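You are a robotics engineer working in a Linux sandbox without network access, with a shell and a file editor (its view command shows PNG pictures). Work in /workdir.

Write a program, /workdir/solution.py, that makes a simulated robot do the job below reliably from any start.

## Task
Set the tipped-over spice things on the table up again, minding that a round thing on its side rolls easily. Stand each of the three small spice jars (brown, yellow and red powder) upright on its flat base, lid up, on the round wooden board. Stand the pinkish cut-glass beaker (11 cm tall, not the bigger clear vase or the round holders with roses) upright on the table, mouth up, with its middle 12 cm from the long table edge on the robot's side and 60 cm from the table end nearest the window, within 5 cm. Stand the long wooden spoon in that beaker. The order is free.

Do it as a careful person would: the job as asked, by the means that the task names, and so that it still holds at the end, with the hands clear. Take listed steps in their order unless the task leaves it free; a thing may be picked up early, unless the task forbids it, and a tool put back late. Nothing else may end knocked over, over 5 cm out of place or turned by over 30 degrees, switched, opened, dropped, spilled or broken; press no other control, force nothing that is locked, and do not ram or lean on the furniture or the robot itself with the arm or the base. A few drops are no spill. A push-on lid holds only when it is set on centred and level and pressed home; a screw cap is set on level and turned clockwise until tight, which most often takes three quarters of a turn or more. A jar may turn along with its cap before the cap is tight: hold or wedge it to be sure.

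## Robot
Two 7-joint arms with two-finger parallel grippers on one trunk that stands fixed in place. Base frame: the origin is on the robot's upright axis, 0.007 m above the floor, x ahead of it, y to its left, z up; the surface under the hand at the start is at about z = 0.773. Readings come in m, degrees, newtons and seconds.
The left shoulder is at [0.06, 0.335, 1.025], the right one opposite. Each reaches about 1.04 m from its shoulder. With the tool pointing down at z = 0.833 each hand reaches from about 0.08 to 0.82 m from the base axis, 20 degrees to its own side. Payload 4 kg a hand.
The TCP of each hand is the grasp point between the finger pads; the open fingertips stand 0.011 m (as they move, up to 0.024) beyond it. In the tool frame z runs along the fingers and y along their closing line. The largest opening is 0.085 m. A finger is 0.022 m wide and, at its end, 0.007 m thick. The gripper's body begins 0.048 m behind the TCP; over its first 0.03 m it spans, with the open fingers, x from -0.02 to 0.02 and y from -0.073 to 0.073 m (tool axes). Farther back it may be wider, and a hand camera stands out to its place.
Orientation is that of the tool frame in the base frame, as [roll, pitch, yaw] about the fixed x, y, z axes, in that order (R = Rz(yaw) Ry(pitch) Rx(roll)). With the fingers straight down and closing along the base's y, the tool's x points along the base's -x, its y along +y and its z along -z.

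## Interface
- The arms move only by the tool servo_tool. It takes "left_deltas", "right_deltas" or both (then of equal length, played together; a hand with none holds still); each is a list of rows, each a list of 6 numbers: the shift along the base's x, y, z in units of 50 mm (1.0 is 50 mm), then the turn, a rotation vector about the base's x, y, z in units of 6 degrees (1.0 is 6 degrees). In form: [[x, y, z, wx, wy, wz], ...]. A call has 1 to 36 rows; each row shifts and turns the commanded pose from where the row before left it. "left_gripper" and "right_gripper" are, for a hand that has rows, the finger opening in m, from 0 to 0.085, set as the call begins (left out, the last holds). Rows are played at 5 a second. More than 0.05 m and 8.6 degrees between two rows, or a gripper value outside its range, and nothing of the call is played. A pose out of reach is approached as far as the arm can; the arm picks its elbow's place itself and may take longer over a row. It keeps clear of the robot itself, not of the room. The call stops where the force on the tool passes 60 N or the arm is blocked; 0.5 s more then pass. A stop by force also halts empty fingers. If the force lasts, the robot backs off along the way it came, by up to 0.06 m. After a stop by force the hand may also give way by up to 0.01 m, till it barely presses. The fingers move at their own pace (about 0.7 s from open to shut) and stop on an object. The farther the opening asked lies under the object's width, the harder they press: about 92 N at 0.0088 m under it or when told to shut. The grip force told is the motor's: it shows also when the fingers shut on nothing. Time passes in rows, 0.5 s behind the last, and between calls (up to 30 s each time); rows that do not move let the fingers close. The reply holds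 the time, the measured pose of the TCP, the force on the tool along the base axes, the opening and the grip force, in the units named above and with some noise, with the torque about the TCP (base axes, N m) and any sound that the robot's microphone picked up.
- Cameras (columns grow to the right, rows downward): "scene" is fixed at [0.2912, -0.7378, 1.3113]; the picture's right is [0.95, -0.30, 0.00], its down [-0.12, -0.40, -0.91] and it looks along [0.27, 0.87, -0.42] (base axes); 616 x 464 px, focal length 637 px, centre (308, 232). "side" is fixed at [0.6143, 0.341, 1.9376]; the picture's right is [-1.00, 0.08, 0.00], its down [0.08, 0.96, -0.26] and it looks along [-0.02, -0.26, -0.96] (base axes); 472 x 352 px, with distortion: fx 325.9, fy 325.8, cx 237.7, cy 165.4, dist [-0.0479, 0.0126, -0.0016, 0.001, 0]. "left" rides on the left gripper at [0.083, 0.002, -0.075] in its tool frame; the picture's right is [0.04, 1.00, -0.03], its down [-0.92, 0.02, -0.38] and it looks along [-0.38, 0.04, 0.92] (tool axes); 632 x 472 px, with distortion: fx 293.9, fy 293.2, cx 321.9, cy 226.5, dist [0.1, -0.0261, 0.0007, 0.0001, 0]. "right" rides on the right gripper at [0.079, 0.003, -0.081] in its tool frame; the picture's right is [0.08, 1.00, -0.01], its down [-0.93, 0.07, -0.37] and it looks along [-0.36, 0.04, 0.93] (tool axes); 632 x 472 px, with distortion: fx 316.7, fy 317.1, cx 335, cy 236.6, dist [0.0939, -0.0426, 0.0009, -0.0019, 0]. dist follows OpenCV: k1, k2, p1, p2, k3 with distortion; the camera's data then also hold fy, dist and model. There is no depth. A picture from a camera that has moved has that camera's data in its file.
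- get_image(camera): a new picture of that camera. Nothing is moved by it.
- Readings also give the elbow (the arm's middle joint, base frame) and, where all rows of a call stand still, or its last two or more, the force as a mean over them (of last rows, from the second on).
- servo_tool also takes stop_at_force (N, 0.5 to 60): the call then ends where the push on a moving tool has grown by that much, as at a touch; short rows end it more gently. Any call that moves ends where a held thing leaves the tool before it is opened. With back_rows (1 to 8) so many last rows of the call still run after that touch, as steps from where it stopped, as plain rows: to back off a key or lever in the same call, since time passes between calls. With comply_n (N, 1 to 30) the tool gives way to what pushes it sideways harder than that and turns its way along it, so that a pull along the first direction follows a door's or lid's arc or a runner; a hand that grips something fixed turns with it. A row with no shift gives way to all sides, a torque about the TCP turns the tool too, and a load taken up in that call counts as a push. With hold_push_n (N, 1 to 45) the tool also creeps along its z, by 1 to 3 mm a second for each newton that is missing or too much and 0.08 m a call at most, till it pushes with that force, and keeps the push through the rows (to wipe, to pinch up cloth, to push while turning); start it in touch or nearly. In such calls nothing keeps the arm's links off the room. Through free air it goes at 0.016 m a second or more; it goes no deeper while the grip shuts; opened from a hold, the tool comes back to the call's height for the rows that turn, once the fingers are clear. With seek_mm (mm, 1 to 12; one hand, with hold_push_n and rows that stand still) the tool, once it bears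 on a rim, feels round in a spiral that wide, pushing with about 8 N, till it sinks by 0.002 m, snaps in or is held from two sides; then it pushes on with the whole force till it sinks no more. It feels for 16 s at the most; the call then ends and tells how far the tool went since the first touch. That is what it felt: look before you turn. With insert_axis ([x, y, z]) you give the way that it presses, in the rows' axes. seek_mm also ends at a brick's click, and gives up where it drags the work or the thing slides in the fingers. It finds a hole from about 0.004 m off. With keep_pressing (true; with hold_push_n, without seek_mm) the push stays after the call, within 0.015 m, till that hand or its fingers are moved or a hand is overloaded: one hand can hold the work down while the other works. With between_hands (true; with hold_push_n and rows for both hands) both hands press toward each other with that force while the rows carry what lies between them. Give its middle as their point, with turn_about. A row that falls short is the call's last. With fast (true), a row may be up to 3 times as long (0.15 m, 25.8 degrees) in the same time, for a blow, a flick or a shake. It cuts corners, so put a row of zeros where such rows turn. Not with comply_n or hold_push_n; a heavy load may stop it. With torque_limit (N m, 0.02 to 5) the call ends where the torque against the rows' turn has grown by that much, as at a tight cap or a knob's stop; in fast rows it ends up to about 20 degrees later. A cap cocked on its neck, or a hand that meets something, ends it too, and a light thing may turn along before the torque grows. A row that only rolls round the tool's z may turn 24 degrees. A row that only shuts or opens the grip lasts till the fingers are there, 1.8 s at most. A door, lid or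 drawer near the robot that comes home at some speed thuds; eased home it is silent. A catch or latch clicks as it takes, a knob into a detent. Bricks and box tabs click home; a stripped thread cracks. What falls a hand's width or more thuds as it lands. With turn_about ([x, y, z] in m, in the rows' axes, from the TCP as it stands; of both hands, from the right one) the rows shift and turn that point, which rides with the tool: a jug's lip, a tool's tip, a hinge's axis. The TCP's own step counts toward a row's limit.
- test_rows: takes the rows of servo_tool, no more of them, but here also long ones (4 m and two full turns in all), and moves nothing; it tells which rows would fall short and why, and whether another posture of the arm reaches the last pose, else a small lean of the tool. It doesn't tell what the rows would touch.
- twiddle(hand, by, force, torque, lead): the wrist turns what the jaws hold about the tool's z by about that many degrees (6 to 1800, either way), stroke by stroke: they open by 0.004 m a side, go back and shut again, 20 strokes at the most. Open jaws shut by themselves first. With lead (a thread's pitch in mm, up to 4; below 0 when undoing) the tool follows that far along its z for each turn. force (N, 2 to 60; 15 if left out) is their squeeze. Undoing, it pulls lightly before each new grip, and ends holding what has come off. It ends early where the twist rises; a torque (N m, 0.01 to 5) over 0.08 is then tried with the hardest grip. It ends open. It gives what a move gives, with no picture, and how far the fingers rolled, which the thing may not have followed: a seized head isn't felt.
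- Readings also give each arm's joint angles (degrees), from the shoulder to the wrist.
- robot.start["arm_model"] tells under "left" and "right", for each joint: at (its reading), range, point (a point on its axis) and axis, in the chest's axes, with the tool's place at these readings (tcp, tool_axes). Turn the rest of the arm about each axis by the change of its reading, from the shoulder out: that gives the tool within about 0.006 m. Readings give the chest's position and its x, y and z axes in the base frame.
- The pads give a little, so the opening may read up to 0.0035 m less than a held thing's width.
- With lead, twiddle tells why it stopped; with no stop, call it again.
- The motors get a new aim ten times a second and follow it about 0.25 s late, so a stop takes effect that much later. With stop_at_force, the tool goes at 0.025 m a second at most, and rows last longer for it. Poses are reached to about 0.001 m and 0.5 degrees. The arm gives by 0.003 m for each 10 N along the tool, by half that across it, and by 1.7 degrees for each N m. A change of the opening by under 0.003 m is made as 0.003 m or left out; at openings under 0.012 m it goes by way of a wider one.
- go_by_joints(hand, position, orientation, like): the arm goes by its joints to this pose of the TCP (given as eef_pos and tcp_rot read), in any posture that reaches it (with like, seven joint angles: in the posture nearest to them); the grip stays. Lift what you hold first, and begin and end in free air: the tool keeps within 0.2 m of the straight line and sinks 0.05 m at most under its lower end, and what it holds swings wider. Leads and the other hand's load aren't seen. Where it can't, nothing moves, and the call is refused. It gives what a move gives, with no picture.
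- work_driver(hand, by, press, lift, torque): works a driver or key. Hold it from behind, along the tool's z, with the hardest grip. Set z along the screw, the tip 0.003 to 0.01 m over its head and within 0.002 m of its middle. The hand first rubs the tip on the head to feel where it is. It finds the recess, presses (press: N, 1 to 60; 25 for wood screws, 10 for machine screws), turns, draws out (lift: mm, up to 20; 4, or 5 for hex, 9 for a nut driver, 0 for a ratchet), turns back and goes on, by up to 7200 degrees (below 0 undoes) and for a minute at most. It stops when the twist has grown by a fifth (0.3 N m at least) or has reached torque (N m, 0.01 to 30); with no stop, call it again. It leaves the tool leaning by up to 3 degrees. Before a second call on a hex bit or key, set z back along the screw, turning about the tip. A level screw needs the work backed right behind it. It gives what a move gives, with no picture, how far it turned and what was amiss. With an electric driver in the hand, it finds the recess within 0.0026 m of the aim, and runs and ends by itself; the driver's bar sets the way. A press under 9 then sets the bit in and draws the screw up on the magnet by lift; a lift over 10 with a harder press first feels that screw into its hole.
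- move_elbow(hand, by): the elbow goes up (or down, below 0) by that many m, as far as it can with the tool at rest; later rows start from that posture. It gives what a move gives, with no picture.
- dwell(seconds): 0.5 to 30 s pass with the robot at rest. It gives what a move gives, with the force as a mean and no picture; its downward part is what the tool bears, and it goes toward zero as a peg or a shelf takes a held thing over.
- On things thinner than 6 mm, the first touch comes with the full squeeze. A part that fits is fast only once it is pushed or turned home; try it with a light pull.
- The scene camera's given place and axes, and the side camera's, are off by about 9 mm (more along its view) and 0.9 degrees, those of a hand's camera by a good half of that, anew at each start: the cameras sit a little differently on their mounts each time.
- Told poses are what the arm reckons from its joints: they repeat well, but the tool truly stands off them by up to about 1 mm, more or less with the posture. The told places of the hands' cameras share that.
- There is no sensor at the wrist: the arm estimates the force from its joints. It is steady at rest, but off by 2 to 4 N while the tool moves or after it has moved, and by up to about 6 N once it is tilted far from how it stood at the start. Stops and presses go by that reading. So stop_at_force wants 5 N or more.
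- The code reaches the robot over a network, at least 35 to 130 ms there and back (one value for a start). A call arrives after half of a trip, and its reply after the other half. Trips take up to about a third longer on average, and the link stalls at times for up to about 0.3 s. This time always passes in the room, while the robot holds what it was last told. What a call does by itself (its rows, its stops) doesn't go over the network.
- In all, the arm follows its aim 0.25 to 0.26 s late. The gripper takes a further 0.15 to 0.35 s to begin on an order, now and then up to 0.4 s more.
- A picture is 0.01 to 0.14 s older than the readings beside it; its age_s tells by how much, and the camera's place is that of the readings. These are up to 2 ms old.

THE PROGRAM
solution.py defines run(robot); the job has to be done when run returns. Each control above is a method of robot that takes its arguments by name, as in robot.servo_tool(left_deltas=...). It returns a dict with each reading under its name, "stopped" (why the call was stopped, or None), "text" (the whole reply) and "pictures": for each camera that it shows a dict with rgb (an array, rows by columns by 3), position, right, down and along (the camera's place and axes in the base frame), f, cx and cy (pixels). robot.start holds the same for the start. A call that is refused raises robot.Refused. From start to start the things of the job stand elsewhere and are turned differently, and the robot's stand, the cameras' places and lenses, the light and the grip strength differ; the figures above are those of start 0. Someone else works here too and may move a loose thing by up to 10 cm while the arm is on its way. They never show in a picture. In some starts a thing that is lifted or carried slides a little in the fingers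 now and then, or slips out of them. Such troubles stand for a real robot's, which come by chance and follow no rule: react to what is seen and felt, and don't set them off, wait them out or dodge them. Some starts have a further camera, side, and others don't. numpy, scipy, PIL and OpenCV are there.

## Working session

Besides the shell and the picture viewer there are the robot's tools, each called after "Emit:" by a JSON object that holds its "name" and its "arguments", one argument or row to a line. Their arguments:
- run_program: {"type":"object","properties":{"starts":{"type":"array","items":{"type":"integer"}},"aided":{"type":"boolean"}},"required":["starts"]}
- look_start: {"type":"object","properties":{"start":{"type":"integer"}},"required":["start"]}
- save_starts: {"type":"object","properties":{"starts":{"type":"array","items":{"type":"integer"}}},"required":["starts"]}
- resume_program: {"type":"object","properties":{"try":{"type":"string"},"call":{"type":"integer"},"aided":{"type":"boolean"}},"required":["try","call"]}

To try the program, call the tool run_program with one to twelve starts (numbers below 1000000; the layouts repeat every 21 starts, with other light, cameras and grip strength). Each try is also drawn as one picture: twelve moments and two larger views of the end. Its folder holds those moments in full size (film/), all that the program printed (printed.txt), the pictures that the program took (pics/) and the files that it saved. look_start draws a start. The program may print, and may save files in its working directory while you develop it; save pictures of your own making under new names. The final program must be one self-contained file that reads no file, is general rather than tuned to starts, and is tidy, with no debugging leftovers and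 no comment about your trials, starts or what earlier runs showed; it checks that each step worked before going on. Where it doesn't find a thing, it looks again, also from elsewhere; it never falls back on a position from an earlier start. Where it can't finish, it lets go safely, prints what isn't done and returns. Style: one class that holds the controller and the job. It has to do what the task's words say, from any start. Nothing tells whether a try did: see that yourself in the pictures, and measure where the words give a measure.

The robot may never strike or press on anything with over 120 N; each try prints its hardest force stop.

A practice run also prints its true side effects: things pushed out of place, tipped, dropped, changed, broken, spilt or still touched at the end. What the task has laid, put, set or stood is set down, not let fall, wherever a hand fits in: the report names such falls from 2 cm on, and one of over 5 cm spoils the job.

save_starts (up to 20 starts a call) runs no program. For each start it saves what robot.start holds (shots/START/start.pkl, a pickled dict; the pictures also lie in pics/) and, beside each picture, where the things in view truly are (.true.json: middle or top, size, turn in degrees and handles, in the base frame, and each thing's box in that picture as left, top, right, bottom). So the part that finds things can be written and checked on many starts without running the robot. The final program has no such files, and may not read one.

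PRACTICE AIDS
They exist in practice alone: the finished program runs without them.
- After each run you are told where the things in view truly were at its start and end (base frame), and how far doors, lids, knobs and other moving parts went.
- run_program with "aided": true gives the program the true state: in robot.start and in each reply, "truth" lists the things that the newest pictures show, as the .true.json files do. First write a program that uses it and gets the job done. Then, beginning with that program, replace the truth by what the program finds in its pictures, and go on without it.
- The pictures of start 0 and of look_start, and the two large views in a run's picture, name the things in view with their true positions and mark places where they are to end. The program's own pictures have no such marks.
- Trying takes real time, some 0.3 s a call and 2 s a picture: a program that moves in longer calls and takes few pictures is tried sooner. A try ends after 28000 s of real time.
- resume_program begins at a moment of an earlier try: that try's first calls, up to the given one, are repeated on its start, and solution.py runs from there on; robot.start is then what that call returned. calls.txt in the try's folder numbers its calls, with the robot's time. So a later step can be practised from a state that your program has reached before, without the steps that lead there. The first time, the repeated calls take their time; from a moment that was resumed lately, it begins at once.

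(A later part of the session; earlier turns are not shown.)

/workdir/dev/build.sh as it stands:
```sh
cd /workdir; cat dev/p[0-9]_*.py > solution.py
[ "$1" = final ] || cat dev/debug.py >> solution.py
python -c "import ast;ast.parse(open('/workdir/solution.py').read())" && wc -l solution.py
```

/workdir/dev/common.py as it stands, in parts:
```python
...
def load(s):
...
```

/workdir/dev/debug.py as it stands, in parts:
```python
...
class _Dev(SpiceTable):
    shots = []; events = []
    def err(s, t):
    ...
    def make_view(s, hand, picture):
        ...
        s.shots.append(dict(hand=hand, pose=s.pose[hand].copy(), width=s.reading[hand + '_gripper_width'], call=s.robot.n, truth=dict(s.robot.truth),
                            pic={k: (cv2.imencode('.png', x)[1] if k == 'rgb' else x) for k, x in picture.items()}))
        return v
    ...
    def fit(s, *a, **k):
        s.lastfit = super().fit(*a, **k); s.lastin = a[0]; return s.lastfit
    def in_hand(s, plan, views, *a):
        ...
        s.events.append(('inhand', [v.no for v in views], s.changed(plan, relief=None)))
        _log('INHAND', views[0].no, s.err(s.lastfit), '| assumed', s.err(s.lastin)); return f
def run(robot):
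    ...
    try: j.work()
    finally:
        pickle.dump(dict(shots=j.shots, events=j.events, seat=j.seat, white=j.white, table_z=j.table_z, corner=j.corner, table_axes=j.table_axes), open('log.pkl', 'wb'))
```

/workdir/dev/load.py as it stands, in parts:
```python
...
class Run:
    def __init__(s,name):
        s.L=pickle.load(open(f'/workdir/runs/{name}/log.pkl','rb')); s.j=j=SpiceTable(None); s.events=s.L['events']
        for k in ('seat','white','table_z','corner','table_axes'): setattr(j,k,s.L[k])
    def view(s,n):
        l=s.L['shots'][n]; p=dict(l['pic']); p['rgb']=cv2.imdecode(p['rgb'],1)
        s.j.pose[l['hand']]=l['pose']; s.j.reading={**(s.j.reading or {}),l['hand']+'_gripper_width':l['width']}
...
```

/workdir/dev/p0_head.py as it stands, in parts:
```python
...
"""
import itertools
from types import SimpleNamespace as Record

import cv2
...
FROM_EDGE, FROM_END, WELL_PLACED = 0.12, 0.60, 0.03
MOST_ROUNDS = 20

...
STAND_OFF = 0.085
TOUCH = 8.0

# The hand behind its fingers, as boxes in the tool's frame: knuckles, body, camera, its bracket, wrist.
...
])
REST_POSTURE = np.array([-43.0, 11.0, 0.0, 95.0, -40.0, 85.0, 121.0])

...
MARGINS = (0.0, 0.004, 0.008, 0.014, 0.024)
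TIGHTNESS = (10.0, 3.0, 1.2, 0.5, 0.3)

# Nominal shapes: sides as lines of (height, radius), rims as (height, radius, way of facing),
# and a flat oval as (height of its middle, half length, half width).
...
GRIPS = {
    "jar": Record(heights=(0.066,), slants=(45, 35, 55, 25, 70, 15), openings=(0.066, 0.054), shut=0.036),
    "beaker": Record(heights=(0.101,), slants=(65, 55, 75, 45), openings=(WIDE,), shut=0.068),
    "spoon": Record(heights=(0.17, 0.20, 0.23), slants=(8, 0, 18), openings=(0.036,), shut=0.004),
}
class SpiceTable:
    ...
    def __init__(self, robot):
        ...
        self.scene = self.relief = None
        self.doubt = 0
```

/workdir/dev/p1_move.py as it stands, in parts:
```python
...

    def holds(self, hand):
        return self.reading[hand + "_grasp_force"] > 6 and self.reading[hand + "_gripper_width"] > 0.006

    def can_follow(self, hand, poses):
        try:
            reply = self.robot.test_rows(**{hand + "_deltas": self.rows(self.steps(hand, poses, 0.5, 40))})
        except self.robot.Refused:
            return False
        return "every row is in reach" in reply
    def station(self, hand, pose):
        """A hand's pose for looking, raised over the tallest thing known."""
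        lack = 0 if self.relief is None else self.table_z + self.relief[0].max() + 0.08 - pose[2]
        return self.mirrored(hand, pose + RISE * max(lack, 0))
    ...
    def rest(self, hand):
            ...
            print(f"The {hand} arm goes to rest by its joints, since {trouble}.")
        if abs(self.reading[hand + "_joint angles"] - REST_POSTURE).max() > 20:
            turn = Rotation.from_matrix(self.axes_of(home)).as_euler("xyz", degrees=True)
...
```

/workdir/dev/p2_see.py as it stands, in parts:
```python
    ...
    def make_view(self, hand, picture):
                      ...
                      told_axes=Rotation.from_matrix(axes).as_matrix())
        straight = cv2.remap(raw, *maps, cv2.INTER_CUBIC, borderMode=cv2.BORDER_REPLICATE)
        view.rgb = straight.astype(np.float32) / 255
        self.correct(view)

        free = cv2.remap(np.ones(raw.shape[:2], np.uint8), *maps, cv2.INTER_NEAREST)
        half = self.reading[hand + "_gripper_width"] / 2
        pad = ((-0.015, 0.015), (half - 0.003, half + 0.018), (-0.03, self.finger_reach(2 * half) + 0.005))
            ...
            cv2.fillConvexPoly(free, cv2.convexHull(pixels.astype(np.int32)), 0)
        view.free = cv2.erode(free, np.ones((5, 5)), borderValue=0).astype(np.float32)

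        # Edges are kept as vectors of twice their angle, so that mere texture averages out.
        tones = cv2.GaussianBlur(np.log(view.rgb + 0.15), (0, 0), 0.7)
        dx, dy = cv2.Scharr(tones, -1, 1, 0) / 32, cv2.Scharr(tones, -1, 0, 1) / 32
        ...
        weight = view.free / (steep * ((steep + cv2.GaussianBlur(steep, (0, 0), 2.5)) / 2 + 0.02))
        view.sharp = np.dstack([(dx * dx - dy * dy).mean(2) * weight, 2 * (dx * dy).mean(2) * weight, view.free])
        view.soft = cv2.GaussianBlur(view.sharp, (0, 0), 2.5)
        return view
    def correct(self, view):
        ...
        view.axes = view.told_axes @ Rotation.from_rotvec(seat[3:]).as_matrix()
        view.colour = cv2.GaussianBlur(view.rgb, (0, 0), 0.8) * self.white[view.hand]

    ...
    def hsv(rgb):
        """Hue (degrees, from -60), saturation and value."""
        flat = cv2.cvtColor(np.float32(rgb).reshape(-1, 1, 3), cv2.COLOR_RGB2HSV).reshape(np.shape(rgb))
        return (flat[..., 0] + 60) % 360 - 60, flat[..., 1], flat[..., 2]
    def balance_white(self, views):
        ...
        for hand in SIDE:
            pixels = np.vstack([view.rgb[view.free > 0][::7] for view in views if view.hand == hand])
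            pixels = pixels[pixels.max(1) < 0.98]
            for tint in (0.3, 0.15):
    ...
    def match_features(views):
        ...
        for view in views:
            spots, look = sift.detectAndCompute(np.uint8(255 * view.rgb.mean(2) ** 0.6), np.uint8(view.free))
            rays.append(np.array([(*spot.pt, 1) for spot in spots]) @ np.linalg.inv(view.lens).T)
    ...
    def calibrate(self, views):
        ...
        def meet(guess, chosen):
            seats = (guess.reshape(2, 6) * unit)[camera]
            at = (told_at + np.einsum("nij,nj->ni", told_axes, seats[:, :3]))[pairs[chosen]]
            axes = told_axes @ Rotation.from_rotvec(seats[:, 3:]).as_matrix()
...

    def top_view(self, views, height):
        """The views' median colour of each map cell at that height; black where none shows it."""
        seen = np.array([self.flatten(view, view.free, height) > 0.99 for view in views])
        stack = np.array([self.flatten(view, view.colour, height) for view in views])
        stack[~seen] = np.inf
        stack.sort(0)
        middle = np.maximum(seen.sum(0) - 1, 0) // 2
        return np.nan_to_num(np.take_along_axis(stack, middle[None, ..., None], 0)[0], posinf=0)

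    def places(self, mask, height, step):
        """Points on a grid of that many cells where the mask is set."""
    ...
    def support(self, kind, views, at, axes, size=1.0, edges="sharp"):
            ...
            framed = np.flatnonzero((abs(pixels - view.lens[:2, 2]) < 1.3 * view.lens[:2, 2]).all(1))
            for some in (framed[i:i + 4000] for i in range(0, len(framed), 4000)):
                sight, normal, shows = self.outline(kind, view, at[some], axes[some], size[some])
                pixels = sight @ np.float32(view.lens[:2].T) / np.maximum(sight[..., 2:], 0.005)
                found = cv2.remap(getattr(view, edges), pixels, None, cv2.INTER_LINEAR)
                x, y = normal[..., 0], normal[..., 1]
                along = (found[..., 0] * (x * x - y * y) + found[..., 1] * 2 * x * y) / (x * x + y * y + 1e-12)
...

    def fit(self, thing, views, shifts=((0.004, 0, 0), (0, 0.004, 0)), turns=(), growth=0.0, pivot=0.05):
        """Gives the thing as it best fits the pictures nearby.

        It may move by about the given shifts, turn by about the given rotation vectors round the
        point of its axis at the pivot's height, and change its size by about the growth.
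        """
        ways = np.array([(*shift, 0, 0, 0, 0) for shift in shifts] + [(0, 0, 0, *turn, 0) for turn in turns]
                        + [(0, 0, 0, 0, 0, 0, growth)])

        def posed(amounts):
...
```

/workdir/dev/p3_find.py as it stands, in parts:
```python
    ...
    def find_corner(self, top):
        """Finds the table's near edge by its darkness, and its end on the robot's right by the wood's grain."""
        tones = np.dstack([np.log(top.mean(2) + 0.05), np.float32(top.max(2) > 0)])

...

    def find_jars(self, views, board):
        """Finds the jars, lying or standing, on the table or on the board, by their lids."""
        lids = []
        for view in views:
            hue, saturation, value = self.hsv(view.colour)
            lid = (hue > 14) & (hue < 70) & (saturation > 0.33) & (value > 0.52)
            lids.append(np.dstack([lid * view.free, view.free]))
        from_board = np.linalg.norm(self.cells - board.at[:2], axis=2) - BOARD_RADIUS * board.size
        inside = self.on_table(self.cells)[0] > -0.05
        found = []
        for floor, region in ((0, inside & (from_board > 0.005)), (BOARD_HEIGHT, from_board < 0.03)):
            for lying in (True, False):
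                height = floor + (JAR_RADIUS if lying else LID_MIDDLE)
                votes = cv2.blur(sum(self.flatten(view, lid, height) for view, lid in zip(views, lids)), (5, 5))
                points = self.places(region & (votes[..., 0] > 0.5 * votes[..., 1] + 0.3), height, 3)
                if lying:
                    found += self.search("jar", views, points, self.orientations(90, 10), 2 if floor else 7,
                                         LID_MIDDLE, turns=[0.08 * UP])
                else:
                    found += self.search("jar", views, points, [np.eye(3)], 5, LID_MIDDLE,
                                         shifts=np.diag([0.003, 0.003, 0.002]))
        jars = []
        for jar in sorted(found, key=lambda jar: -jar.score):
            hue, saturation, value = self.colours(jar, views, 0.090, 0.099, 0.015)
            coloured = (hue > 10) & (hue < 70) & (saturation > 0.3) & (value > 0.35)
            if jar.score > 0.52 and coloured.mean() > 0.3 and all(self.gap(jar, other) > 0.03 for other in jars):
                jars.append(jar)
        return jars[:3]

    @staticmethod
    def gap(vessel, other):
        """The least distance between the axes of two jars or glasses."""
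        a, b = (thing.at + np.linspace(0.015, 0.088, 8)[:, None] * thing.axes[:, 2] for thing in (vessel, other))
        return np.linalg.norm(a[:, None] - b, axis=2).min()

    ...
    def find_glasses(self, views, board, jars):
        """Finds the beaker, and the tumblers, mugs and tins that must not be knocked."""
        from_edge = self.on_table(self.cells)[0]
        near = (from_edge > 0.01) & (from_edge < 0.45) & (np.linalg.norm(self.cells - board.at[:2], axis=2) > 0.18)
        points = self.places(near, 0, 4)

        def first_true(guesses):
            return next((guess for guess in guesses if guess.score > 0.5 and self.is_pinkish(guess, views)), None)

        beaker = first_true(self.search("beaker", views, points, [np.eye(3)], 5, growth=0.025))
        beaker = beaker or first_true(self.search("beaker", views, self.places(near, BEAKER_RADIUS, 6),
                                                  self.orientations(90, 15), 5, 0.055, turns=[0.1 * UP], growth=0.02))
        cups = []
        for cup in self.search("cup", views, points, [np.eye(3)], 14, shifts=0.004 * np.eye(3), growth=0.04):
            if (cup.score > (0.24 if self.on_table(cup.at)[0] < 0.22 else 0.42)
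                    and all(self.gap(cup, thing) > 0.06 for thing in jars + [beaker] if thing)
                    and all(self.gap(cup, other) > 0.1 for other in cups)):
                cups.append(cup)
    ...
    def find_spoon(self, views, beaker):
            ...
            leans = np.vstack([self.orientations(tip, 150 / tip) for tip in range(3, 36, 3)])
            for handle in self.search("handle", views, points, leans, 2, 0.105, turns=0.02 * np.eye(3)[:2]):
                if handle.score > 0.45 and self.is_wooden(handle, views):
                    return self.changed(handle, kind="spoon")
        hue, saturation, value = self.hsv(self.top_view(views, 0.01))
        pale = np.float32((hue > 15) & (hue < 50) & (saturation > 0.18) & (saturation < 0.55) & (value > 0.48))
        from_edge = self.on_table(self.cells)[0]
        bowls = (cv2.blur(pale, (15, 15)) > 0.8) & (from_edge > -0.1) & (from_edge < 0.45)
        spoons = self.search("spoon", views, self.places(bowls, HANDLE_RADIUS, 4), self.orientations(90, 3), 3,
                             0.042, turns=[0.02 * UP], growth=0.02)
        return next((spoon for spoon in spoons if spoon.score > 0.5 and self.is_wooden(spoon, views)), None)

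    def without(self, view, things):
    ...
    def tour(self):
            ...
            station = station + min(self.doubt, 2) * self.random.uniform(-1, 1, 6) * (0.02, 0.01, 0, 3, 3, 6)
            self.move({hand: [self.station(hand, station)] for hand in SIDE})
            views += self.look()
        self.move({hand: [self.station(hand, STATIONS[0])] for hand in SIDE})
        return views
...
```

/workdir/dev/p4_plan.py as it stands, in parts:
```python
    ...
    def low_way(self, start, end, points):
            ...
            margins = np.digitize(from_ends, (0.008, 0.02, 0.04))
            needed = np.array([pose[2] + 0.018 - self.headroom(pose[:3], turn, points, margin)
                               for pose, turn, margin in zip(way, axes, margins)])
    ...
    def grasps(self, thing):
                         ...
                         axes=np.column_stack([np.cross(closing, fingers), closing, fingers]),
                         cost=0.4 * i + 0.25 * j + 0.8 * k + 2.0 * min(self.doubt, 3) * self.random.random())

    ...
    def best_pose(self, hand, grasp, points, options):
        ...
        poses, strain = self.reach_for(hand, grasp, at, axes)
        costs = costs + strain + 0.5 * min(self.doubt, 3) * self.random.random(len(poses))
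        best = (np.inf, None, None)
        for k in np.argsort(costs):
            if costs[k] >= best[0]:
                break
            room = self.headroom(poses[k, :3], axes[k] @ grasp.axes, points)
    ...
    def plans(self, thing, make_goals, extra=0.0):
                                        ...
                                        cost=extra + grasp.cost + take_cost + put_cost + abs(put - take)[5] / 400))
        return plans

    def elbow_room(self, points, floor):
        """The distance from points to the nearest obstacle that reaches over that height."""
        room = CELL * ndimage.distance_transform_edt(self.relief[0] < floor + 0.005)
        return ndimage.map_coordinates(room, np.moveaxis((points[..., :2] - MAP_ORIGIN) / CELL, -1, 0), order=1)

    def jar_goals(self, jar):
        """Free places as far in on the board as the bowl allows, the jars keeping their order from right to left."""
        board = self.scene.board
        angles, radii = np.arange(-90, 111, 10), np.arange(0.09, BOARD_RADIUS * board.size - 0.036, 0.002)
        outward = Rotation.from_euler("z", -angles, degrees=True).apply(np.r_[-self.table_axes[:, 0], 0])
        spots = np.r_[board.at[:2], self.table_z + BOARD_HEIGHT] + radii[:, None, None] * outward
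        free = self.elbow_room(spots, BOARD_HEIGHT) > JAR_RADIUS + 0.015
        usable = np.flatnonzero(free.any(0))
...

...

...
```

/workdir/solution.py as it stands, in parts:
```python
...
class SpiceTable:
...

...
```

View /workdir/dev/m.png

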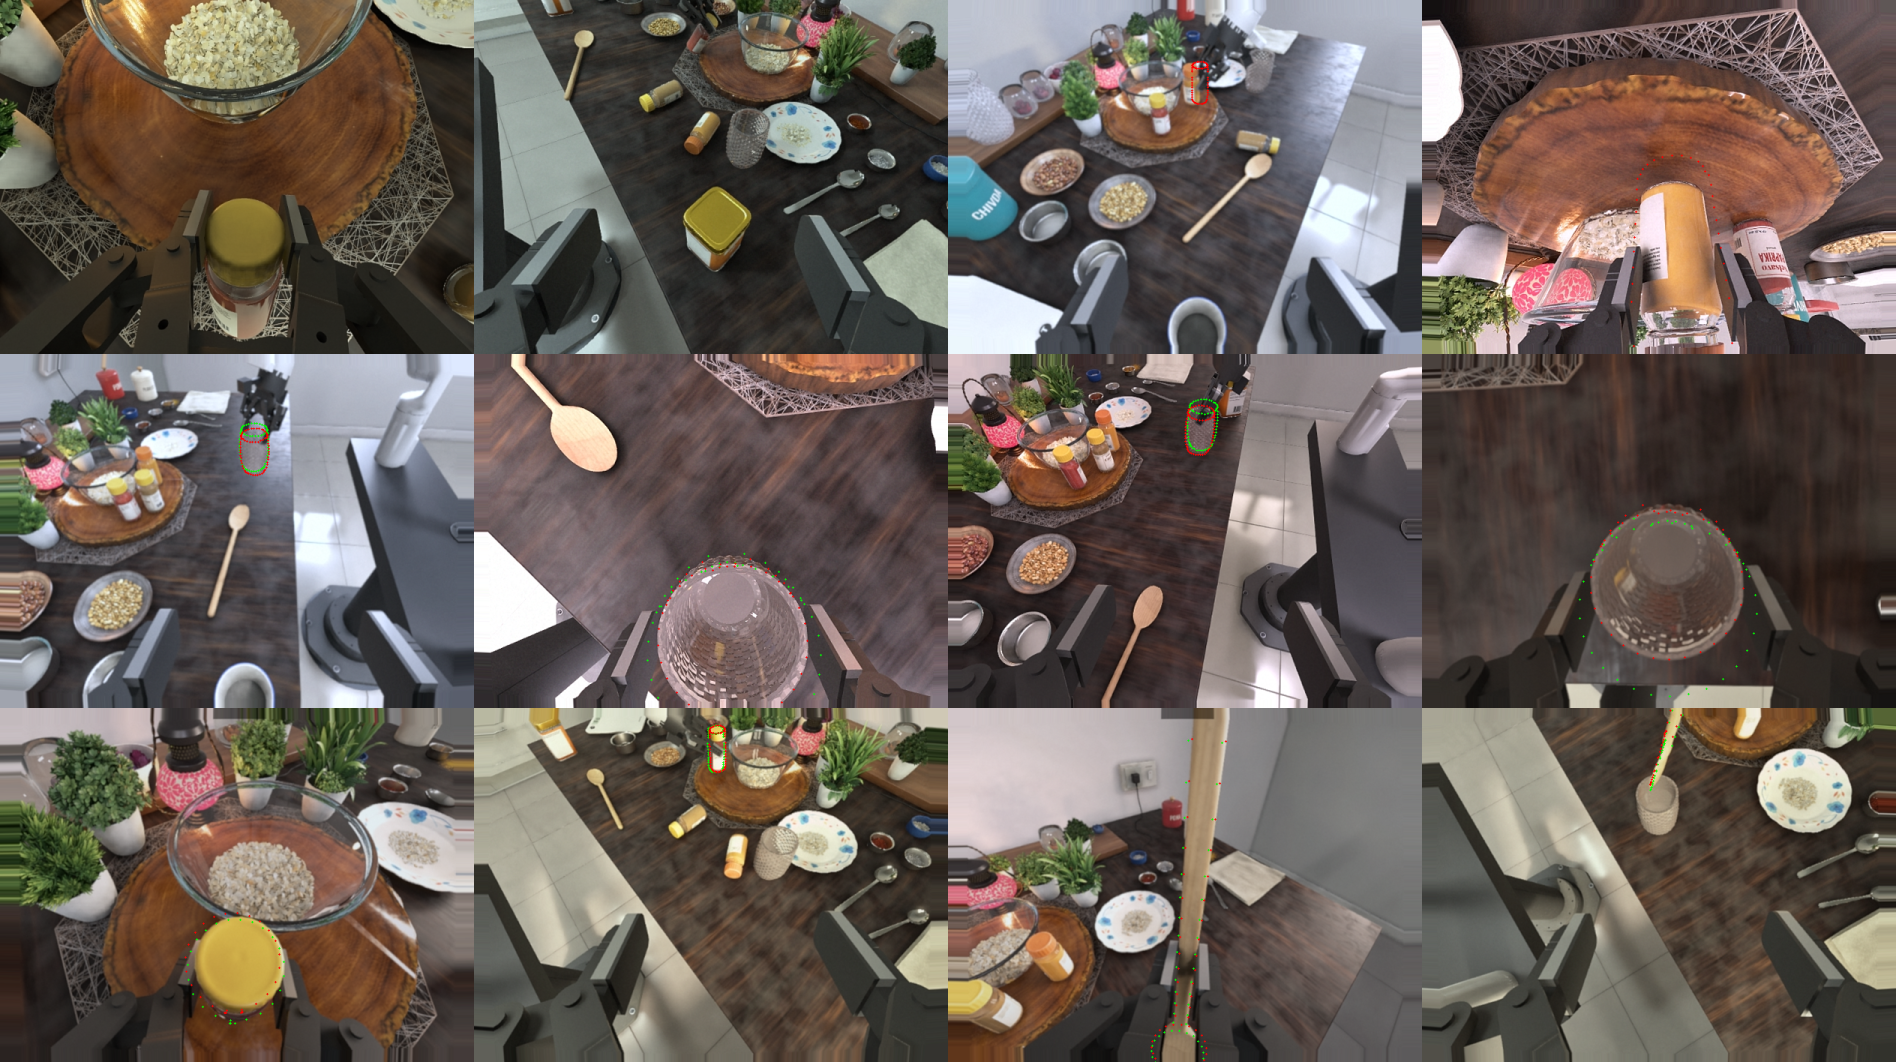

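```bash
cd /workdir && cat > dev/ed.py <<'EOF'
import re
def sub(f,a,b):
    p='/workdir/dev/'+f; s=open(p).read(); assert s.count(a)==1,(f,a,s.count(a)); open(p,'w').write(s.replace(a,b))
def method(f,name,new):
    """replace a whole method (without its decorator) by new text"""
    p='/workdir/dev/'+f; s=open(p).read()
    m=re.search(r'^    def '+name+r'\(.*?(?=\n\n    (def |@|# ---)|\n\n\ndef |\n*\Z)',s,re.S|re.M); assert m,name
    open(p,'w').write(s[:m.start()]+new.strip('\n')+s[m.end():])
EOF
python - <<'EOF'
import sys; sys.path.insert(0,'/workdir/dev')
from ed import *
F='p2_see.py'
sub(F,'''        straight = cv2.remap(raw, *maps, cv2.INTER_CUBIC, borderMode=cv2.BORDER_REPLICATE)
        view.rgb = straight.astype(np.float32) / 255
''','''        view.rgb = cv2.remap(raw, *maps, cv2.INTER_CUBIC, borderMode=cv2.BORDER_REPLICATE)
''')
sub(F,"borderValue=0).astype(np.float32)","borderValue=0)")
sub(F,"np.log(view.rgb + 0.15)","np.log(np.float32(view.rgb) / 255 + 0.15)")
sub(F,'''        view.sharp = np.dstack([(dx * dx - dy * dy).mean(2) * weight, 2 * (dx * dy).mean(2) * weight, view.free])
''','''        edges = np.dstack([(dx * dx - dy * dy).mean(2) * weight, 2 * (dx * dy).mean(2) * weight, view.free])
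        view.sharp = np.int16(EDGE_UNIT * edges)
''')
sub(F,"view.colour = cv2.GaussianBlur(view.rgb, (0, 0), 0.8) * self.white[view.hand]","view.colour = cv2.convertScaleAbs(cv2.GaussianBlur(view.rgb, (0, 0), 0.8) * self.white[view.hand])")
sub(F,"np.float32(rgb).reshape(-1, 1, 3), cv2","np.float32(rgb).reshape(-1, 1, 3) / 255, cv2")
sub(F,"if view.hand == hand])\n","if view.hand == hand]) / 255\n")
sub(F,"np.uint8(255 * view.rgb.mean(2) ** 0.6), np.uint8(view.free))","np.uint8(255 * (view.rgb.mean(2) / 255) ** 0.6), view.free)")
method(F,'top_view','''
    def top_view(self, views, height):
        """The views' median colour of each map cell at that height; black where none shows it."""
        seen = np.array([self.flatten(view, view.free, height) > 0 for view in views])
        stack = np.array([self.flatten(view, view.colour, height) for view in views])
        stack |= np.uint8(255) * ~seen[..., None]
        stack.sort(0)
        middle = np.maximum(seen.sum(0) - 1, 0) // 2
        return np.take_along_axis(stack, middle[None, ..., None], 0)[0] * seen.any(0)[..., None]
''')
sub(F,"framed[i:i + 4000] for i in range(0, len(framed), 4000)","framed[i:i + 1000] for i in range(0, len(framed), 1000)")
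sub(F,"pixels, None, cv2.INTER_LINEAR)\n                x, y","pixels, None, cv2.INTER_LINEAR) / EDGE_UNIT\n                x, y")
sub(F,'''shifts=((0.004, 0, 0), (0, 0.004, 0)), turns=(), growth=0.0, pivot=0.05):''','''shifts=((0.004, 0, 0), (0, 0.004, 0)), turns=(), growth=0.0, pivot=0.05):''')
sub(F,'''        It may move by about the given shifts, turn by about the given rotation vectors round the
        point of its axis at the pivot's height, and change its size by about the growth.
        """
        ways = np.array([(*shift, 0, 0, 0, 0) for shift in shifts] + [(0, 0, 0, *turn, 0) for turn in turns]
                        + [(0, 0, 0, 0, 0, 0, growth)])
''','''        It may move by about the given shifts, turn by about the given angles (radians) round its own
        x and y at the pivot's height, and change its size by about the growth.
        """
        ways = np.array([(*shift, 0, 0, 0, 0) for shift in shifts]
                        + [(0, 0, 0, *turn * axis, 0) for turn, axis in zip(turns, thing.axes.T)]
                        + [(0, 0, 0, 0, 0, 0, growth)])
''')
sub('p0_head.py','''TIGHTNESS = (10.0, 3.0, 1.2, 0.5, 0.3)
''','''TIGHTNESS = (10.0, 3.0, 1.2, 0.5, 0.3)
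EDGE_UNIT = np.float32(4096)
''')
sub('p0_head.py','''TOUCH = 8.0
''','''CARRY_HEIGHT = 0.023
TOUCH = 8.0
''')
sub('p0_head.py','shut=0.004','shut=0.0')
sub('p0_head.py','''import itertools
''','''import itertools
from contextlib import suppress
''')
sub('p0_head.py','''        self.doubt = 0
''','''        self.held_width = 0.0
        self.doubt = 0
        self.failed = []
''')
sub('p0_head.py','MOST_ROUNDS = 20','MOST_ROUNDS, MOST_DOUBT = 24, 7')

F='p3_find.py'
sub(F,"np.log(top.mean(2) + 0.05)","np.log(np.float32(top).mean(2) / 255 + 0.05)")
method(F,'find_jars','''
    def find_jars(self, views, board):
        """Finds the jars by their lids: standing, lying, or propped up at one end."""
        lids = []
        for view in views:
            hue, saturation, value = self.hsv(view.colour)
            lid = (hue > 14) & (hue < 70) & (saturation > 0.33) & (value > 0.52)
            lids.append(np.dstack([lid * view.free, view.free]))
        from_board = np.linalg.norm(self.cells - board.at[:2], axis=2) - BOARD_RADIUS * board.size
        table = (self.on_table(self.cells)[0] > -0.05) & (from_board > 0.005)
        rim = (abs(from_board - 0.02) < 0.07) | table & (self.doubt > 0)
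        postures = [(floor, region, tip) for floor, region in ((0, table), (BOARD_HEIGHT, from_board < 0.03))
                    for tip in (0, 90)] + [(0, rim, tip) for tip in (58, 68, 78, 102, 112, 122)]
        found = []
        for floor, region, tip in postures:
            height = floor + LID_MIDDLE * max(np.cos(np.radians(tip)), 0) + JAR_RADIUS * np.sin(np.radians(tip))
            votes = cv2.blur(np.float32(sum(self.flatten(view, lid, height) for view, lid in zip(views, lids))), (5, 5))
            points = self.places(region & (votes[..., 0] > 0.5 * votes[..., 1] / (1 + self.doubt) + 0.3), height, 3)
            if tip == 0:
                found += self.search("jar", views, points, [np.eye(3)], 6, LID_MIDDLE, shifts=0.003 * np.eye(3))
            elif tip == 90:
                found += self.search("jar", views, points, self.orientations(tip, 10), 7, LID_MIDDLE, turns=[0.08])
            else:
                propped = self.search("jar", views, points, self.orientations(tip, 10), 2, LID_MIDDLE,
                                      shifts=0.003 * np.eye(3), turns=[0.08, 0.06])
                found += [self.changed(jar, score=jar.score - 0.06) for jar in propped if abs(jar.axes[2, 2]) > 0.1]
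        jars = []
        for jar in sorted(found, key=lambda jar: -jar.score):
            hue, saturation, value = self.colours(jar, views, 0.090, 0.099, 0.015)
            coloured = (hue > 10) & (hue < 70) & (saturation > 0.3) & (value > 0.35)
            if jar.score > 0.5 and coloured.mean() > 0.3 and all(self.gap(jar, other) > 0.03 for other in jars):
                jars.append(jar)
        return jars[:3]
''')
sub(F,"turns=[0.1 * UP]","turns=[0.1]")
sub(F,"turns=0.02 * np.eye(3)[:2]","turns=[0.02, 0.02]")
sub(F,'''        hue, saturation, value = self.hsv(self.top_view(views, 0.01))
        pale = np.float32((hue > 15) & (hue < 50) & (saturation > 0.18) & (saturation < 0.55) & (value > 0.48))
        from_edge = self.on_table(self.cells)[0]
        bowls = (cv2.blur(pale, (15, 15)) > 0.8) & (from_edge > -0.1) & (from_edge < 0.45)
        spoons = self.search("spoon", views, self.places(bowls, HANDLE_RADIUS, 4), self.orientations(90, 3), 3,
                             0.042, turns=[0.02 * UP], growth=0.02)
        return next((spoon for spoon in spoons if spoon.score > 0.5 and self.is_wooden(spoon, views)), None)
''','''        from_edge = self.on_table(self.cells)[0]
        spoons = []
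        for tip in (90, 86, 94, 82, 98, 77, 103, 71, 65, 110):
            height = HANDLE_RADIUS + max(np.cos(np.radians(tip)) * np.array([0.03, -0.25]))
            hue, saturation, value = self.hsv(self.top_view(views, height + 0.004))
            pale = np.float32((hue > 15) & (hue < 50) & (saturation > 0.18) & (saturation < 0.55) & (value > 0.48))
            bowls = (cv2.blur(pale, (15, 15)) > 0.8 / (1 + self.doubt)) & (from_edge > -0.12) & (from_edge < 0.5)
            flat = tip == 90
            found = self.search("spoon", views, self.places(bowls, height, 4), self.orientations(tip, 3), 3, 0.042,
                                shifts=0.004 * np.eye(3)[:3 - flat], turns=[0.02] * (2 - flat), growth=0.02)
            spoons += [spoon for spoon in found if spoon.score > 0.5 and self.is_wooden(spoon, views)]
            if any(spoon.score > 0.8 for spoon in spoons):
                break
        return max(spoons, key=lambda spoon: spoon.score, default=None)
''')
sub(F,'''            self.move({hand: [self.station(hand, station)] for hand in SIDE})
            views += self.look()
        self.move({hand: [self.station(hand, STATIONS[0])] for hand in SIDE})''','''            self.move({hand: [self.station(hand, station)] for hand in SIDE}, left_gripper=WIDE, right_gripper=WIDE)
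            views += self.look()''')

F='p1_move.py'
method(F,'rest','''
    def rest(self):
        """Brings the empty hands, the lower one first, up and to their resting places in the usual posture."""
        for hand in sorted(SIDE, key=lambda hand: self.pose[hand][2]):
            home = self.station(hand, STATIONS[0])
            turn = Rotation.from_matrix(self.axes_of(home)).as_euler("xyz", degrees=True)
            x, y, z, *lean, spin = self.pose[hand]
            aloft = np.r_[min(x, 0.62), y, max(z, home[2]), np.multiply(lean, 40 / max(np.hypot(*lean), 40)), spin]
            for stop in (aloft, home):
                with suppress(RuntimeError):
                    self.move({hand: self.overhead(self.pose[hand], stop) if self.scene else [stop]})
                with suppress(self.robot.Refused):
                    if self.pose[hand][2] > home[2] - 0.08:
                        reply = self.robot.go_by_joints(hand=hand, position=home[:3].tolist(),
                                                        orientation=turn.tolist(), like=REST_POSTURE)
                        self.read(reply, {hand: home[None]})
                        break
            if np.linalg.norm(self.pose[hand][:3] - home[:3]) > 0.05:
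                raise RuntimeError(f"the {hand} arm did not get to its resting place")
''')
sub('p0_head.py','np.array([-43.0, 11.0, 0.0, 95.0, -40.0, 85.0, 121.0])','[-43.0, 11.0, 0.0, 95.0, -40.0, 85.0, 121.0]')
sub(F,"self.relief[0].max() + 0.08","self.relief[0].max() + 0.10")
method(F,'holds','''
    def holds(self, hand):
        return self.reading[hand + "_grasp_force"] > 5 and self.reading[hand + "_gripper_width"] > 0.005

    def holds_firmly(self, hand):
        """A load that has slid to the pads' ends shows in a smaller opening."""
        return self.holds(hand) and self.reading[hand + "_gripper_width"] > self.held_width - 0.0013
''')

F='p4_plan.py'
sub(F,"pose[2] + 0.018 - self.headroom","pose[2] + CARRY_HEIGHT - self.headroom")
sub(F," + 2.0 * min(self.doubt, 3) * self.random.random())",")")
sub(F,'''        costs = costs + strain + 0.5 * min(self.doubt, 3) * self.random.random(len(poses))
''','''        costs = costs + strain
        for plan in self.failed:
            for pose in (plan.take, plan.put) * (plan.hand == hand):
                costs += np.exp(-(((poses - pose) / (0.04, 0.04, 0.04, 20, 20, 30)) ** 2).sum(1))
''')
sub(F,'''    def choose(self, jars, beaker_placed):
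        """The cheapest plan that the arm can follow: jars first, then the beaker, then the spoon."""''','''    def next_plans(self, jars, beaker_placed):
        """Plans for the jars, else the beaker, else the spoon; where all are cramped, also for making room."""''')
s=open('/workdir/dev/'+F).read(); a=s.index("        for plan in sorted(plans, key=lambda plan: plan.cost)[:25]:"); b=s.index("    def carrying_ways")
s=s[:a]+'''        return plans

    def choose(self, jars, beaker_placed):
        """The cheapest plan that the arm can follow."""
        for _ in range(20):
            plan = min(self.next_plans(jars, beaker_placed), key=lambda plan: plan.cost, default=None)
            if not plan:
                break
            self.relief = plan.relief
            taking = self.overhead(self.pose[plan.hand], self.backed(plan.take, STAND_OFF)) + [plan.take]
            if any(self.can_follow(plan.hand, [*taking, *way[::4], plan.put, self.backed(plan.put, STAND_OFF)])
                   for way in self.carrying_ways(plan, plan.take)[:3]):
                return plan
            self.failed.append(self.changed(plan, relief=None))
        raise RuntimeError("what is left was not found or is out of reach")

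'''+s[b:]
open('/workdir/dev/'+F,'w').write(s)
EOF
cat > dev/p5_job.py <<'EOF'

    # ------------------------------------------------------------------ handling

    def refit(self, thing, views, pivot):
        """Finds a thing on the table again in fresh views; it has to be about where it was."""
        turns = [] if self.stands(thing) else [0.015 if thing.kind == "spoon" else 0.04]
        found = self.fit(thing, views, turns=turns, pivot=pivot)
        if found.score < 0.5 * min(thing.score, 0.8) or np.linalg.norm(found.at - thing.at) > 0.012:
            raise RuntimeError(f"the {thing.kind} is no longer where it was")
        return found

    def tool_pose(self, thing, grasp, spin):
        return self.pose_of(thing.at + thing.axes @ grasp.at, thing.axes @ grasp.axes, spin)

    def approach(self, plan):
        """Goes before the thing, looks at it from close by, and gives the plan with its place put right."""
        hand, grasp = plan.hand, plan.grasp
        self.watch(next(other for other in SIDE if other != hand), plan.put[:3])
        self.move({hand: self.overhead(self.pose[hand], self.backed(plan.take, STAND_OFF))},
                  **{hand + "_gripper": grasp.opening})
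        thing = self.refit(plan.thing, self.look([hand]), grasp.at[2])
        return self.changed(plan, thing=thing, take=self.tool_pose(thing, grasp, plan.take[5]))

    def grip(self, plan):
        """Feels its way in, with a last look just before the thing, and shuts the fingers."""
        hand = plan.hand
        self.move({hand: [self.backed(plan.take, 0.07), self.backed(plan.take, 0.045)]}, stop_at_force=TOUCH)
        thing = self.refit(plan.thing, self.look([hand]), plan.grasp.at[2])
        take = self.tool_pose(thing, plan.grasp, plan.take[5])
        self.move({hand: [self.backed(take, 0.035), take]}, stop_at_force=TOUCH)
        self.set_fingers(hand, plan.grasp.shut)
        self.held_width = self.reading[hand + "_gripper_width"]
        if not self.holds(hand):
            raise RuntimeError(f"the fingers missed the {thing.kind}")

    def in_hand(self, plan, views):
        """Gives the plan for the load as it now sits: it may have slid along the pads or turned between them."""
        pose, grasp = self.pose[plan.hand], plan.grasp
        tool = self.axes_of(pose)
        axes = tool @ grasp.axes.T
        x, y, z = axes.T
        freedom = dict(shifts=(0.003 * x, 0.001 * y, 0.005 * z), turns=(0.005, 0.05))
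        held = self.fit(self.changed(plan.thing, at=pose[:3] - axes @ grasp.at, axes=axes), views,
                        pivot=grasp.at[2], **freedom)

        spare = self.shapes[held.kind].skin[:, 2].max() - grasp.at[2]
        slides = np.array(list(itertools.product(np.arange(-0.02, 0.021, 0.004), [0], np.arange(-0.01, spare, 0.005))))
        turns = Rotation.from_rotvec(np.arange(-40, 41, 2.5)[:, None] * y, degrees=True).as_matrix() @ axes
        slides, turns, _ = self.options(slides, 0, turns)
        places = pose[:3] - np.einsum("nij,nj->ni", turns, grasp.at + slides)
        k = self.support(held.kind, views, places, turns, held.size, "soft").argmax()
        slid = self.fit(self.changed(held, at=places[k], axes=turns[k]), views, pivot=grasp.at[2], **freedom)

        held = slid if slid.score > held.score + 0.15 else held
        if held.score > 0.4:
            grasp = self.changed(grasp, at=(pose[:3] - held.at) @ held.axes, axes=held.axes.T @ tool)
        return self.changed(plan, grasp=grasp, put=self.tool_pose(plan.goal, grasp, plan.put[5]))

    def carry(self, plan):
        """Carries the load over its goal in short legs, feeling after each, and looking where it goes high.

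        Gives the plan for the load as it then sits, and whether it got there without sliding much.
        """
        hand = plan.hand
        ways = self.carrying_ways(plan, self.pose[hand])
        way = next((way for way in ways[:8] if self.can_follow(hand, [*way[::4], plan.put])), ways[0])
        way = self.steps(hand, way, 0.01, 8)
        feet = way[:, :3] - self.axes_of(way) @ (plan.grasp.at @ plan.grasp.axes)
        legs = np.cumsum(np.linalg.norm(np.diff(feet, axis=0), axis=1)) // 0.022
        ends = np.r_[np.flatnonzero(np.diff(legs)) + 1, len(way) - 1]
        for first, last in zip(np.r_[0, ends] + 1, ends):
            self.move({hand: way[first:last + 1]})
            if not self.holds_firmly(hand):
                raise RuntimeError(f"the {plan.thing.kind} is slipping out")
            if last == ends[-1] or feet[last, 2] > self.table_z + CARRY_HEIGHT + 0.015 and last > 0.6 * len(way):
                seen = self.in_hand(plan, self.look())
                if np.linalg.norm(seen.grasp.at @ seen.grasp.axes - plan.grasp.at @ plan.grasp.axes) > 0.016:
                    return seen, False
        self.move({hand: [seen.put + RISE * (way[-1, 2] - plan.put[2])]}, shift=0.01)
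        return seen, True

    def deliver(self, plan):
        """Brings the load to its goal and lowers it until it bears."""
        hand = plan.hand
        for _ in range(5):
            plan, arrived = self.carry(plan)
            if not arrived:
                continue
            put = plan.put.copy()
            if plan.goal.kind == "spoon" and self.stands(plan.goal):
                put[:3] += self.refit(self.scene.beaker, self.look(), 0).at - self.scene.beaker.at
            over = put + RISE * (self.pose[hand][2] - put[2])
            self.drive({hand: [over, put + 0.005 * RISE, put - 0.02 * RISE]}, (0.01, 0.02, 0.0012), stop_at_force=TOUCH)
            if not self.holds(hand):
                raise RuntimeError(f"the {plan.thing.kind} slipped out")
            if self.pose[hand][2] < put[2] + 0.02:
                return
            self.move({hand: [over]}, shift=0.01)
        raise RuntimeError(f"the {plan.thing.kind} could not be set down")

    def carry_out(self, plan):
        """Moves one thing. If that fails, a load is put back, or else set down where it is."""
        plan, hand = self.approach(plan), plan.hand
        thing = plan.thing
        try:
            self.grip(plan)
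            self.deliver(plan)
            thing = plan.goal
        except (RuntimeError, self.robot.Refused):
            self.failed.append(self.changed(plan, relief=None))
            self.read(self.robot.dwell(seconds=1.0), {})
            with suppress(RuntimeError):
                if self.holds_firmly(hand):
                    self.deliver(self.changed(plan, goal=thing, put=plan.take))
            if self.holds(hand):
                low = self.pose[hand] + RISE * (self.table_z + 0.02 - self.pose[hand][2])
                self.drive({hand: [low]}, 0.003, stop_at_force=TOUCH)
            raise
        finally:
            self.map_obstacles([other for other in self.scene.things if other is not plan.found] + [thing])
            self.set_fingers(hand, plan.grasp.opening)
            self.drive({hand: [self.backed(self.pose[hand], STAND_OFF)]}, 0.012)

    # ------------------------------------------------------------------ the job

    def survey(self):
        """Looks the table over and leaves the hands at rest."""
        views = self.look() if self.corner is None else []
        self.rest()
        views += self.tour()
        self.rest()
        if self.corner is None:
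            self.calibrate(views)
            self.find_corner(self.top_view(views, 0))
        self.understand(views[-2 * len(STATIONS):])

    def on_board(self, jar):
        board = self.scene.board
        return (self.stands(jar) and jar.at[2] > self.table_z + BOARD_HEIGHT / 2
                and np.linalg.norm((jar.at - board.at)[:2]) < BOARD_RADIUS * board.size - 0.03)

    def take_stock(self):
        """Gives the jars still to move, whether the beaker is at its place, and in words what is not done."""
        jars, beaker, spoon = self.scene.jars, self.scene.beaker, self.scene.spoon
        astray = [jar for jar in jars if not self.on_board(jar)]
        placed = beaker and self.stands(beaker) and np.linalg.norm(beaker.at - self.beaker_place()) < WELL_PLACED
        missing = 3 - len(jars) + len(astray)
        checks = ((missing == 0, f"standing {missing} of the jars on the board"),
                  (placed, "standing the beaker at its place"),
                  (spoon and self.stands(spoon), "standing the spoon in the beaker"))
        return astray, placed, [words for done, words in checks if not done]

    def work(self):
        start = self.robot.start
        self.read(start, {hand: self.mirrored(hand, np.array([[0, 0, 0, 0, 0, -start[hand + "_joint angles"][6]]]))
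                          for hand in SIDE})
        undone = ["the whole job"]
        for rounds_left in reversed(range(MOST_ROUNDS)):
            try:
                self.survey()
                jars, beaker_placed, undone = self.take_stock()
                if not undone or not rounds_left or self.doubt >= MOST_DOUBT:
                    break
                self.carry_out(self.choose(jars, beaker_placed))
                self.doubt, self.failed = 0, []
            except (RuntimeError, self.robot.Refused) as trouble:
                print(f"Looking again, since {trouble}.")
                self.doubt += 1
        print("Not done: " + "; ".join(undone) + "." if undone else "All done.")


def run(robot):
    SpiceTable(robot).work()
EOF
python - <<'EOF'
import sys; sys.path.insert(0,'/workdir/dev')
from ed import *
sub('debug.py',"pic={k: (cv2.imencode('.png', x)[1] if k == 'rgb' else x) for k, x in picture.items()}","pic={k: x for k, x in picture.items() if k != 'rgb'}")
sub('debug.py','''        _log('INHAND', views[0].no, s.err(s.lastfit), '| assumed', s.err(s.lastin)); return f''','''        def held(p):
            ax = s.axes_of(s.pose[p.hand]) @ p.grasp.axes.T
            return s.err(s.changed(p.thing, at=s.pose[p.hand][:3] - ax @ p.grasp.at, axes=ax)).split('~')[-1]
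        ang = np.degrees(Rotation.from_matrix(f.grasp.axes @ plan.grasp.axes.T).magnitude())
        _log('INHAND', views[0].no, 'sc%.2f/%.2f' % tuple(s.scores[-2:]), 'slide', np.int32(1000 * (f.grasp.at - plan.grasp.at)), 'turn %.0f' % ang, 'fit', held(f), 'assumed', held(plan)[-14:]); return f''')
sub('debug.py',"s.lastin = a[0];","s.scores = s.scores[-1:] + [s.lastfit.score];")
sub('debug.py',"shots = []; events = []","shots = []; events = []; scores = []")
sub('debug.py',"    finally:\n        pickle.dump","    finally:\n        import resource; _log('RSS', resource.getrusage(0).ru_maxrss // 1024, 'cpu', time.process_time())\n        pickle.dump")
sub('load.py',"p['rgb']=cv2.imdecode(p['rgb'],1)","p['rgb']=cv2.imdecode(p['rgb'],1) if 'rgb' in p else cv2.imread(s.files[n])[...,::-1]")
sub('load.py',"s.events=s.L['events']","s.events=s.L['events']\n        s.files=sorted([f for f in glob.glob(f'/workdir/runs/{name}/pics/*.png') if '/000_' not in f],key=lambda f:int(os.path.basename(f).split('_')[0]))")
EOF
sh dev/build.sh
cat > dev/t7.py <<'EOF'
exec(open('/workdir/dev/load.py').read())
import resource
m=lambda:resource.getrusage(0).ru_maxrss//1024
files=sorted(f for f in glob.glob('/workdir/runs/007_start8/pics/*.png') if '/000_' not in f)
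j=SpiceTable(None); j.reading={h+'_gripper_width':0.085 for h in SIDE}
def tour(fs):
    V=[]
    for i,f in enumerate(fs):
        h='left' if 'left' in f else 'right'; j.pose[h]=j.mirrored(h,STATIONS[i//2]); V.append(j.make_view(h,pic(f)))
    return V
V=tour(files[-10:]); print(m()); j.calibrate(V); print(m()); j.find_corner(j.top_view(V,0))
for d in (0,1,3):
    j.doubt=d; t0=time.time(); j.understand(V); print(m(),time.time()-t0)
    for t in j.scene.things: print(t.kind,t.at+0.0515*t.axes[:,2],t.axes[:,2],t.axes[2,1].round(3),round(t.score,2))
j.can_follow=lambda *a:True
for h in SIDE: j.pose[h]=j.mirrored(h,STATIONS[0])
for jar in j.scene.jars:
    p=min(j.plans(jar,j.jar_goals),key=lambda p:p.cost); print(p.hand,p.cost,p.take,p.put)
print(m())
mont([draw(j,V[i],[(t,(0,255,0)) for t in j.scene.things]) for i in (0,2,4,6)],'/workdir/dev/m.png',2,1)
EOF
python dev/t7.py
```

```text
1190 solution.py
191
244
244 3.617626905441284
jar [ 0.607 -0.089  0.795] [-0.787 -0.618  0.   ] -0.0 0.91
jar [0.565 0.062 0.795] [-0.965 -0.262  0.   ] 0.0 0.85
jar [0.719 0.214 0.811] [ 0.661 -0.659  0.359] -0.03 0.77
beaker [ 0.665 -0.176  0.825] [0. 0. 1.] 0.0 0.63
spoon [0.442 0.384 0.779] [-0.351 -0.936  0.   ] -0.0 1.0
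bowl [0.882 0.084 0.849] [0. 0. 1.] 0.0 0.58
cup [ 0.522 -0.32   0.831] [0. 0. 1.] 0.0 0.53
cup [0.41  0.6   0.824] [0. 0. 1.] 0.0 0.43
cup [0.388 0.36  0.835] [0. 0. 1.] 0.0 0.38
244 9.968517541885376
jar [ 0.607 -0.089  0.795] [-0.786 -0.619  0.   ] -0.0 0.91
jar [0.565 0.062 0.795] [-0.965 -0.263  0.   ] 0.0 0.85
jar [0.719 0.214 0.811] [ 0.654 -0.664  0.364] 0.033 0.77
beaker [ 0.665 -0.176  0.825] [0. 0. 1.] 0.0 0.63
spoon [0.442 0.385 0.779] [-0.351 -0.937  0.   ] -0.0 1.0
bowl [0.878 0.081 0.852] [0. 0. 1.] 0.0 0.61
cup [ 0.522 -0.321  0.831] [0. 0. 1.] 0.0 0.53
cup [0.411 0.602 0.821] [0. 0. 1.] 0.0 0.43
cup [0.388 0.359 0.834] [0. 0. 1.] 0.0 0.38
244 14.989495277404785
jar [ 0.607 -0.089  0.795] [-0.785 -0.619  0.   ] -0.0 0.91
jar [0.565 0.062 0.795] [-0.964 -0.264  0.   ] 0.0 0.85
jar [0.719 0.214 0.811] [ 0.658 -0.661  0.36 ] -0.031 0.76
beaker [ 0.665 -0.176  0.825] [0. 0. 1.] 0.0 0.63
spoon [0.442 0.385 0.779] [-0.351 -0.937  0.   ] -0.0 1.0
bowl [0.882 0.084 0.849] [0. 0. 1.] 0.0 0.58
cup [ 0.522 -0.321  0.831] [0. 0. 1.] 0.0 0.53
cup [0.41  0.6   0.825] [0. 0. 1.] 0.0 0.43
cup [0.388 0.36  0.825] [0. 0. 1.] 0.0 0.35
right 6.984848449482884 [ 0.595 -0.098  0.798 43.178 34.069 38.274] [   0.776    0.01     0.863   24.749   24.749 -135.   ]
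left 1.438798502688425 [   0.551    0.058    0.801   33.756    9.248 -164.678] [ 0.749  0.088  0.863 55.    -0.    -0.   ]
left 3.787343875530164 [  0.727   0.206   0.822   5.571  -3.014 -44.539] [  0.785   0.17    0.863  64.952 -37.5   -30.   ]
244
```

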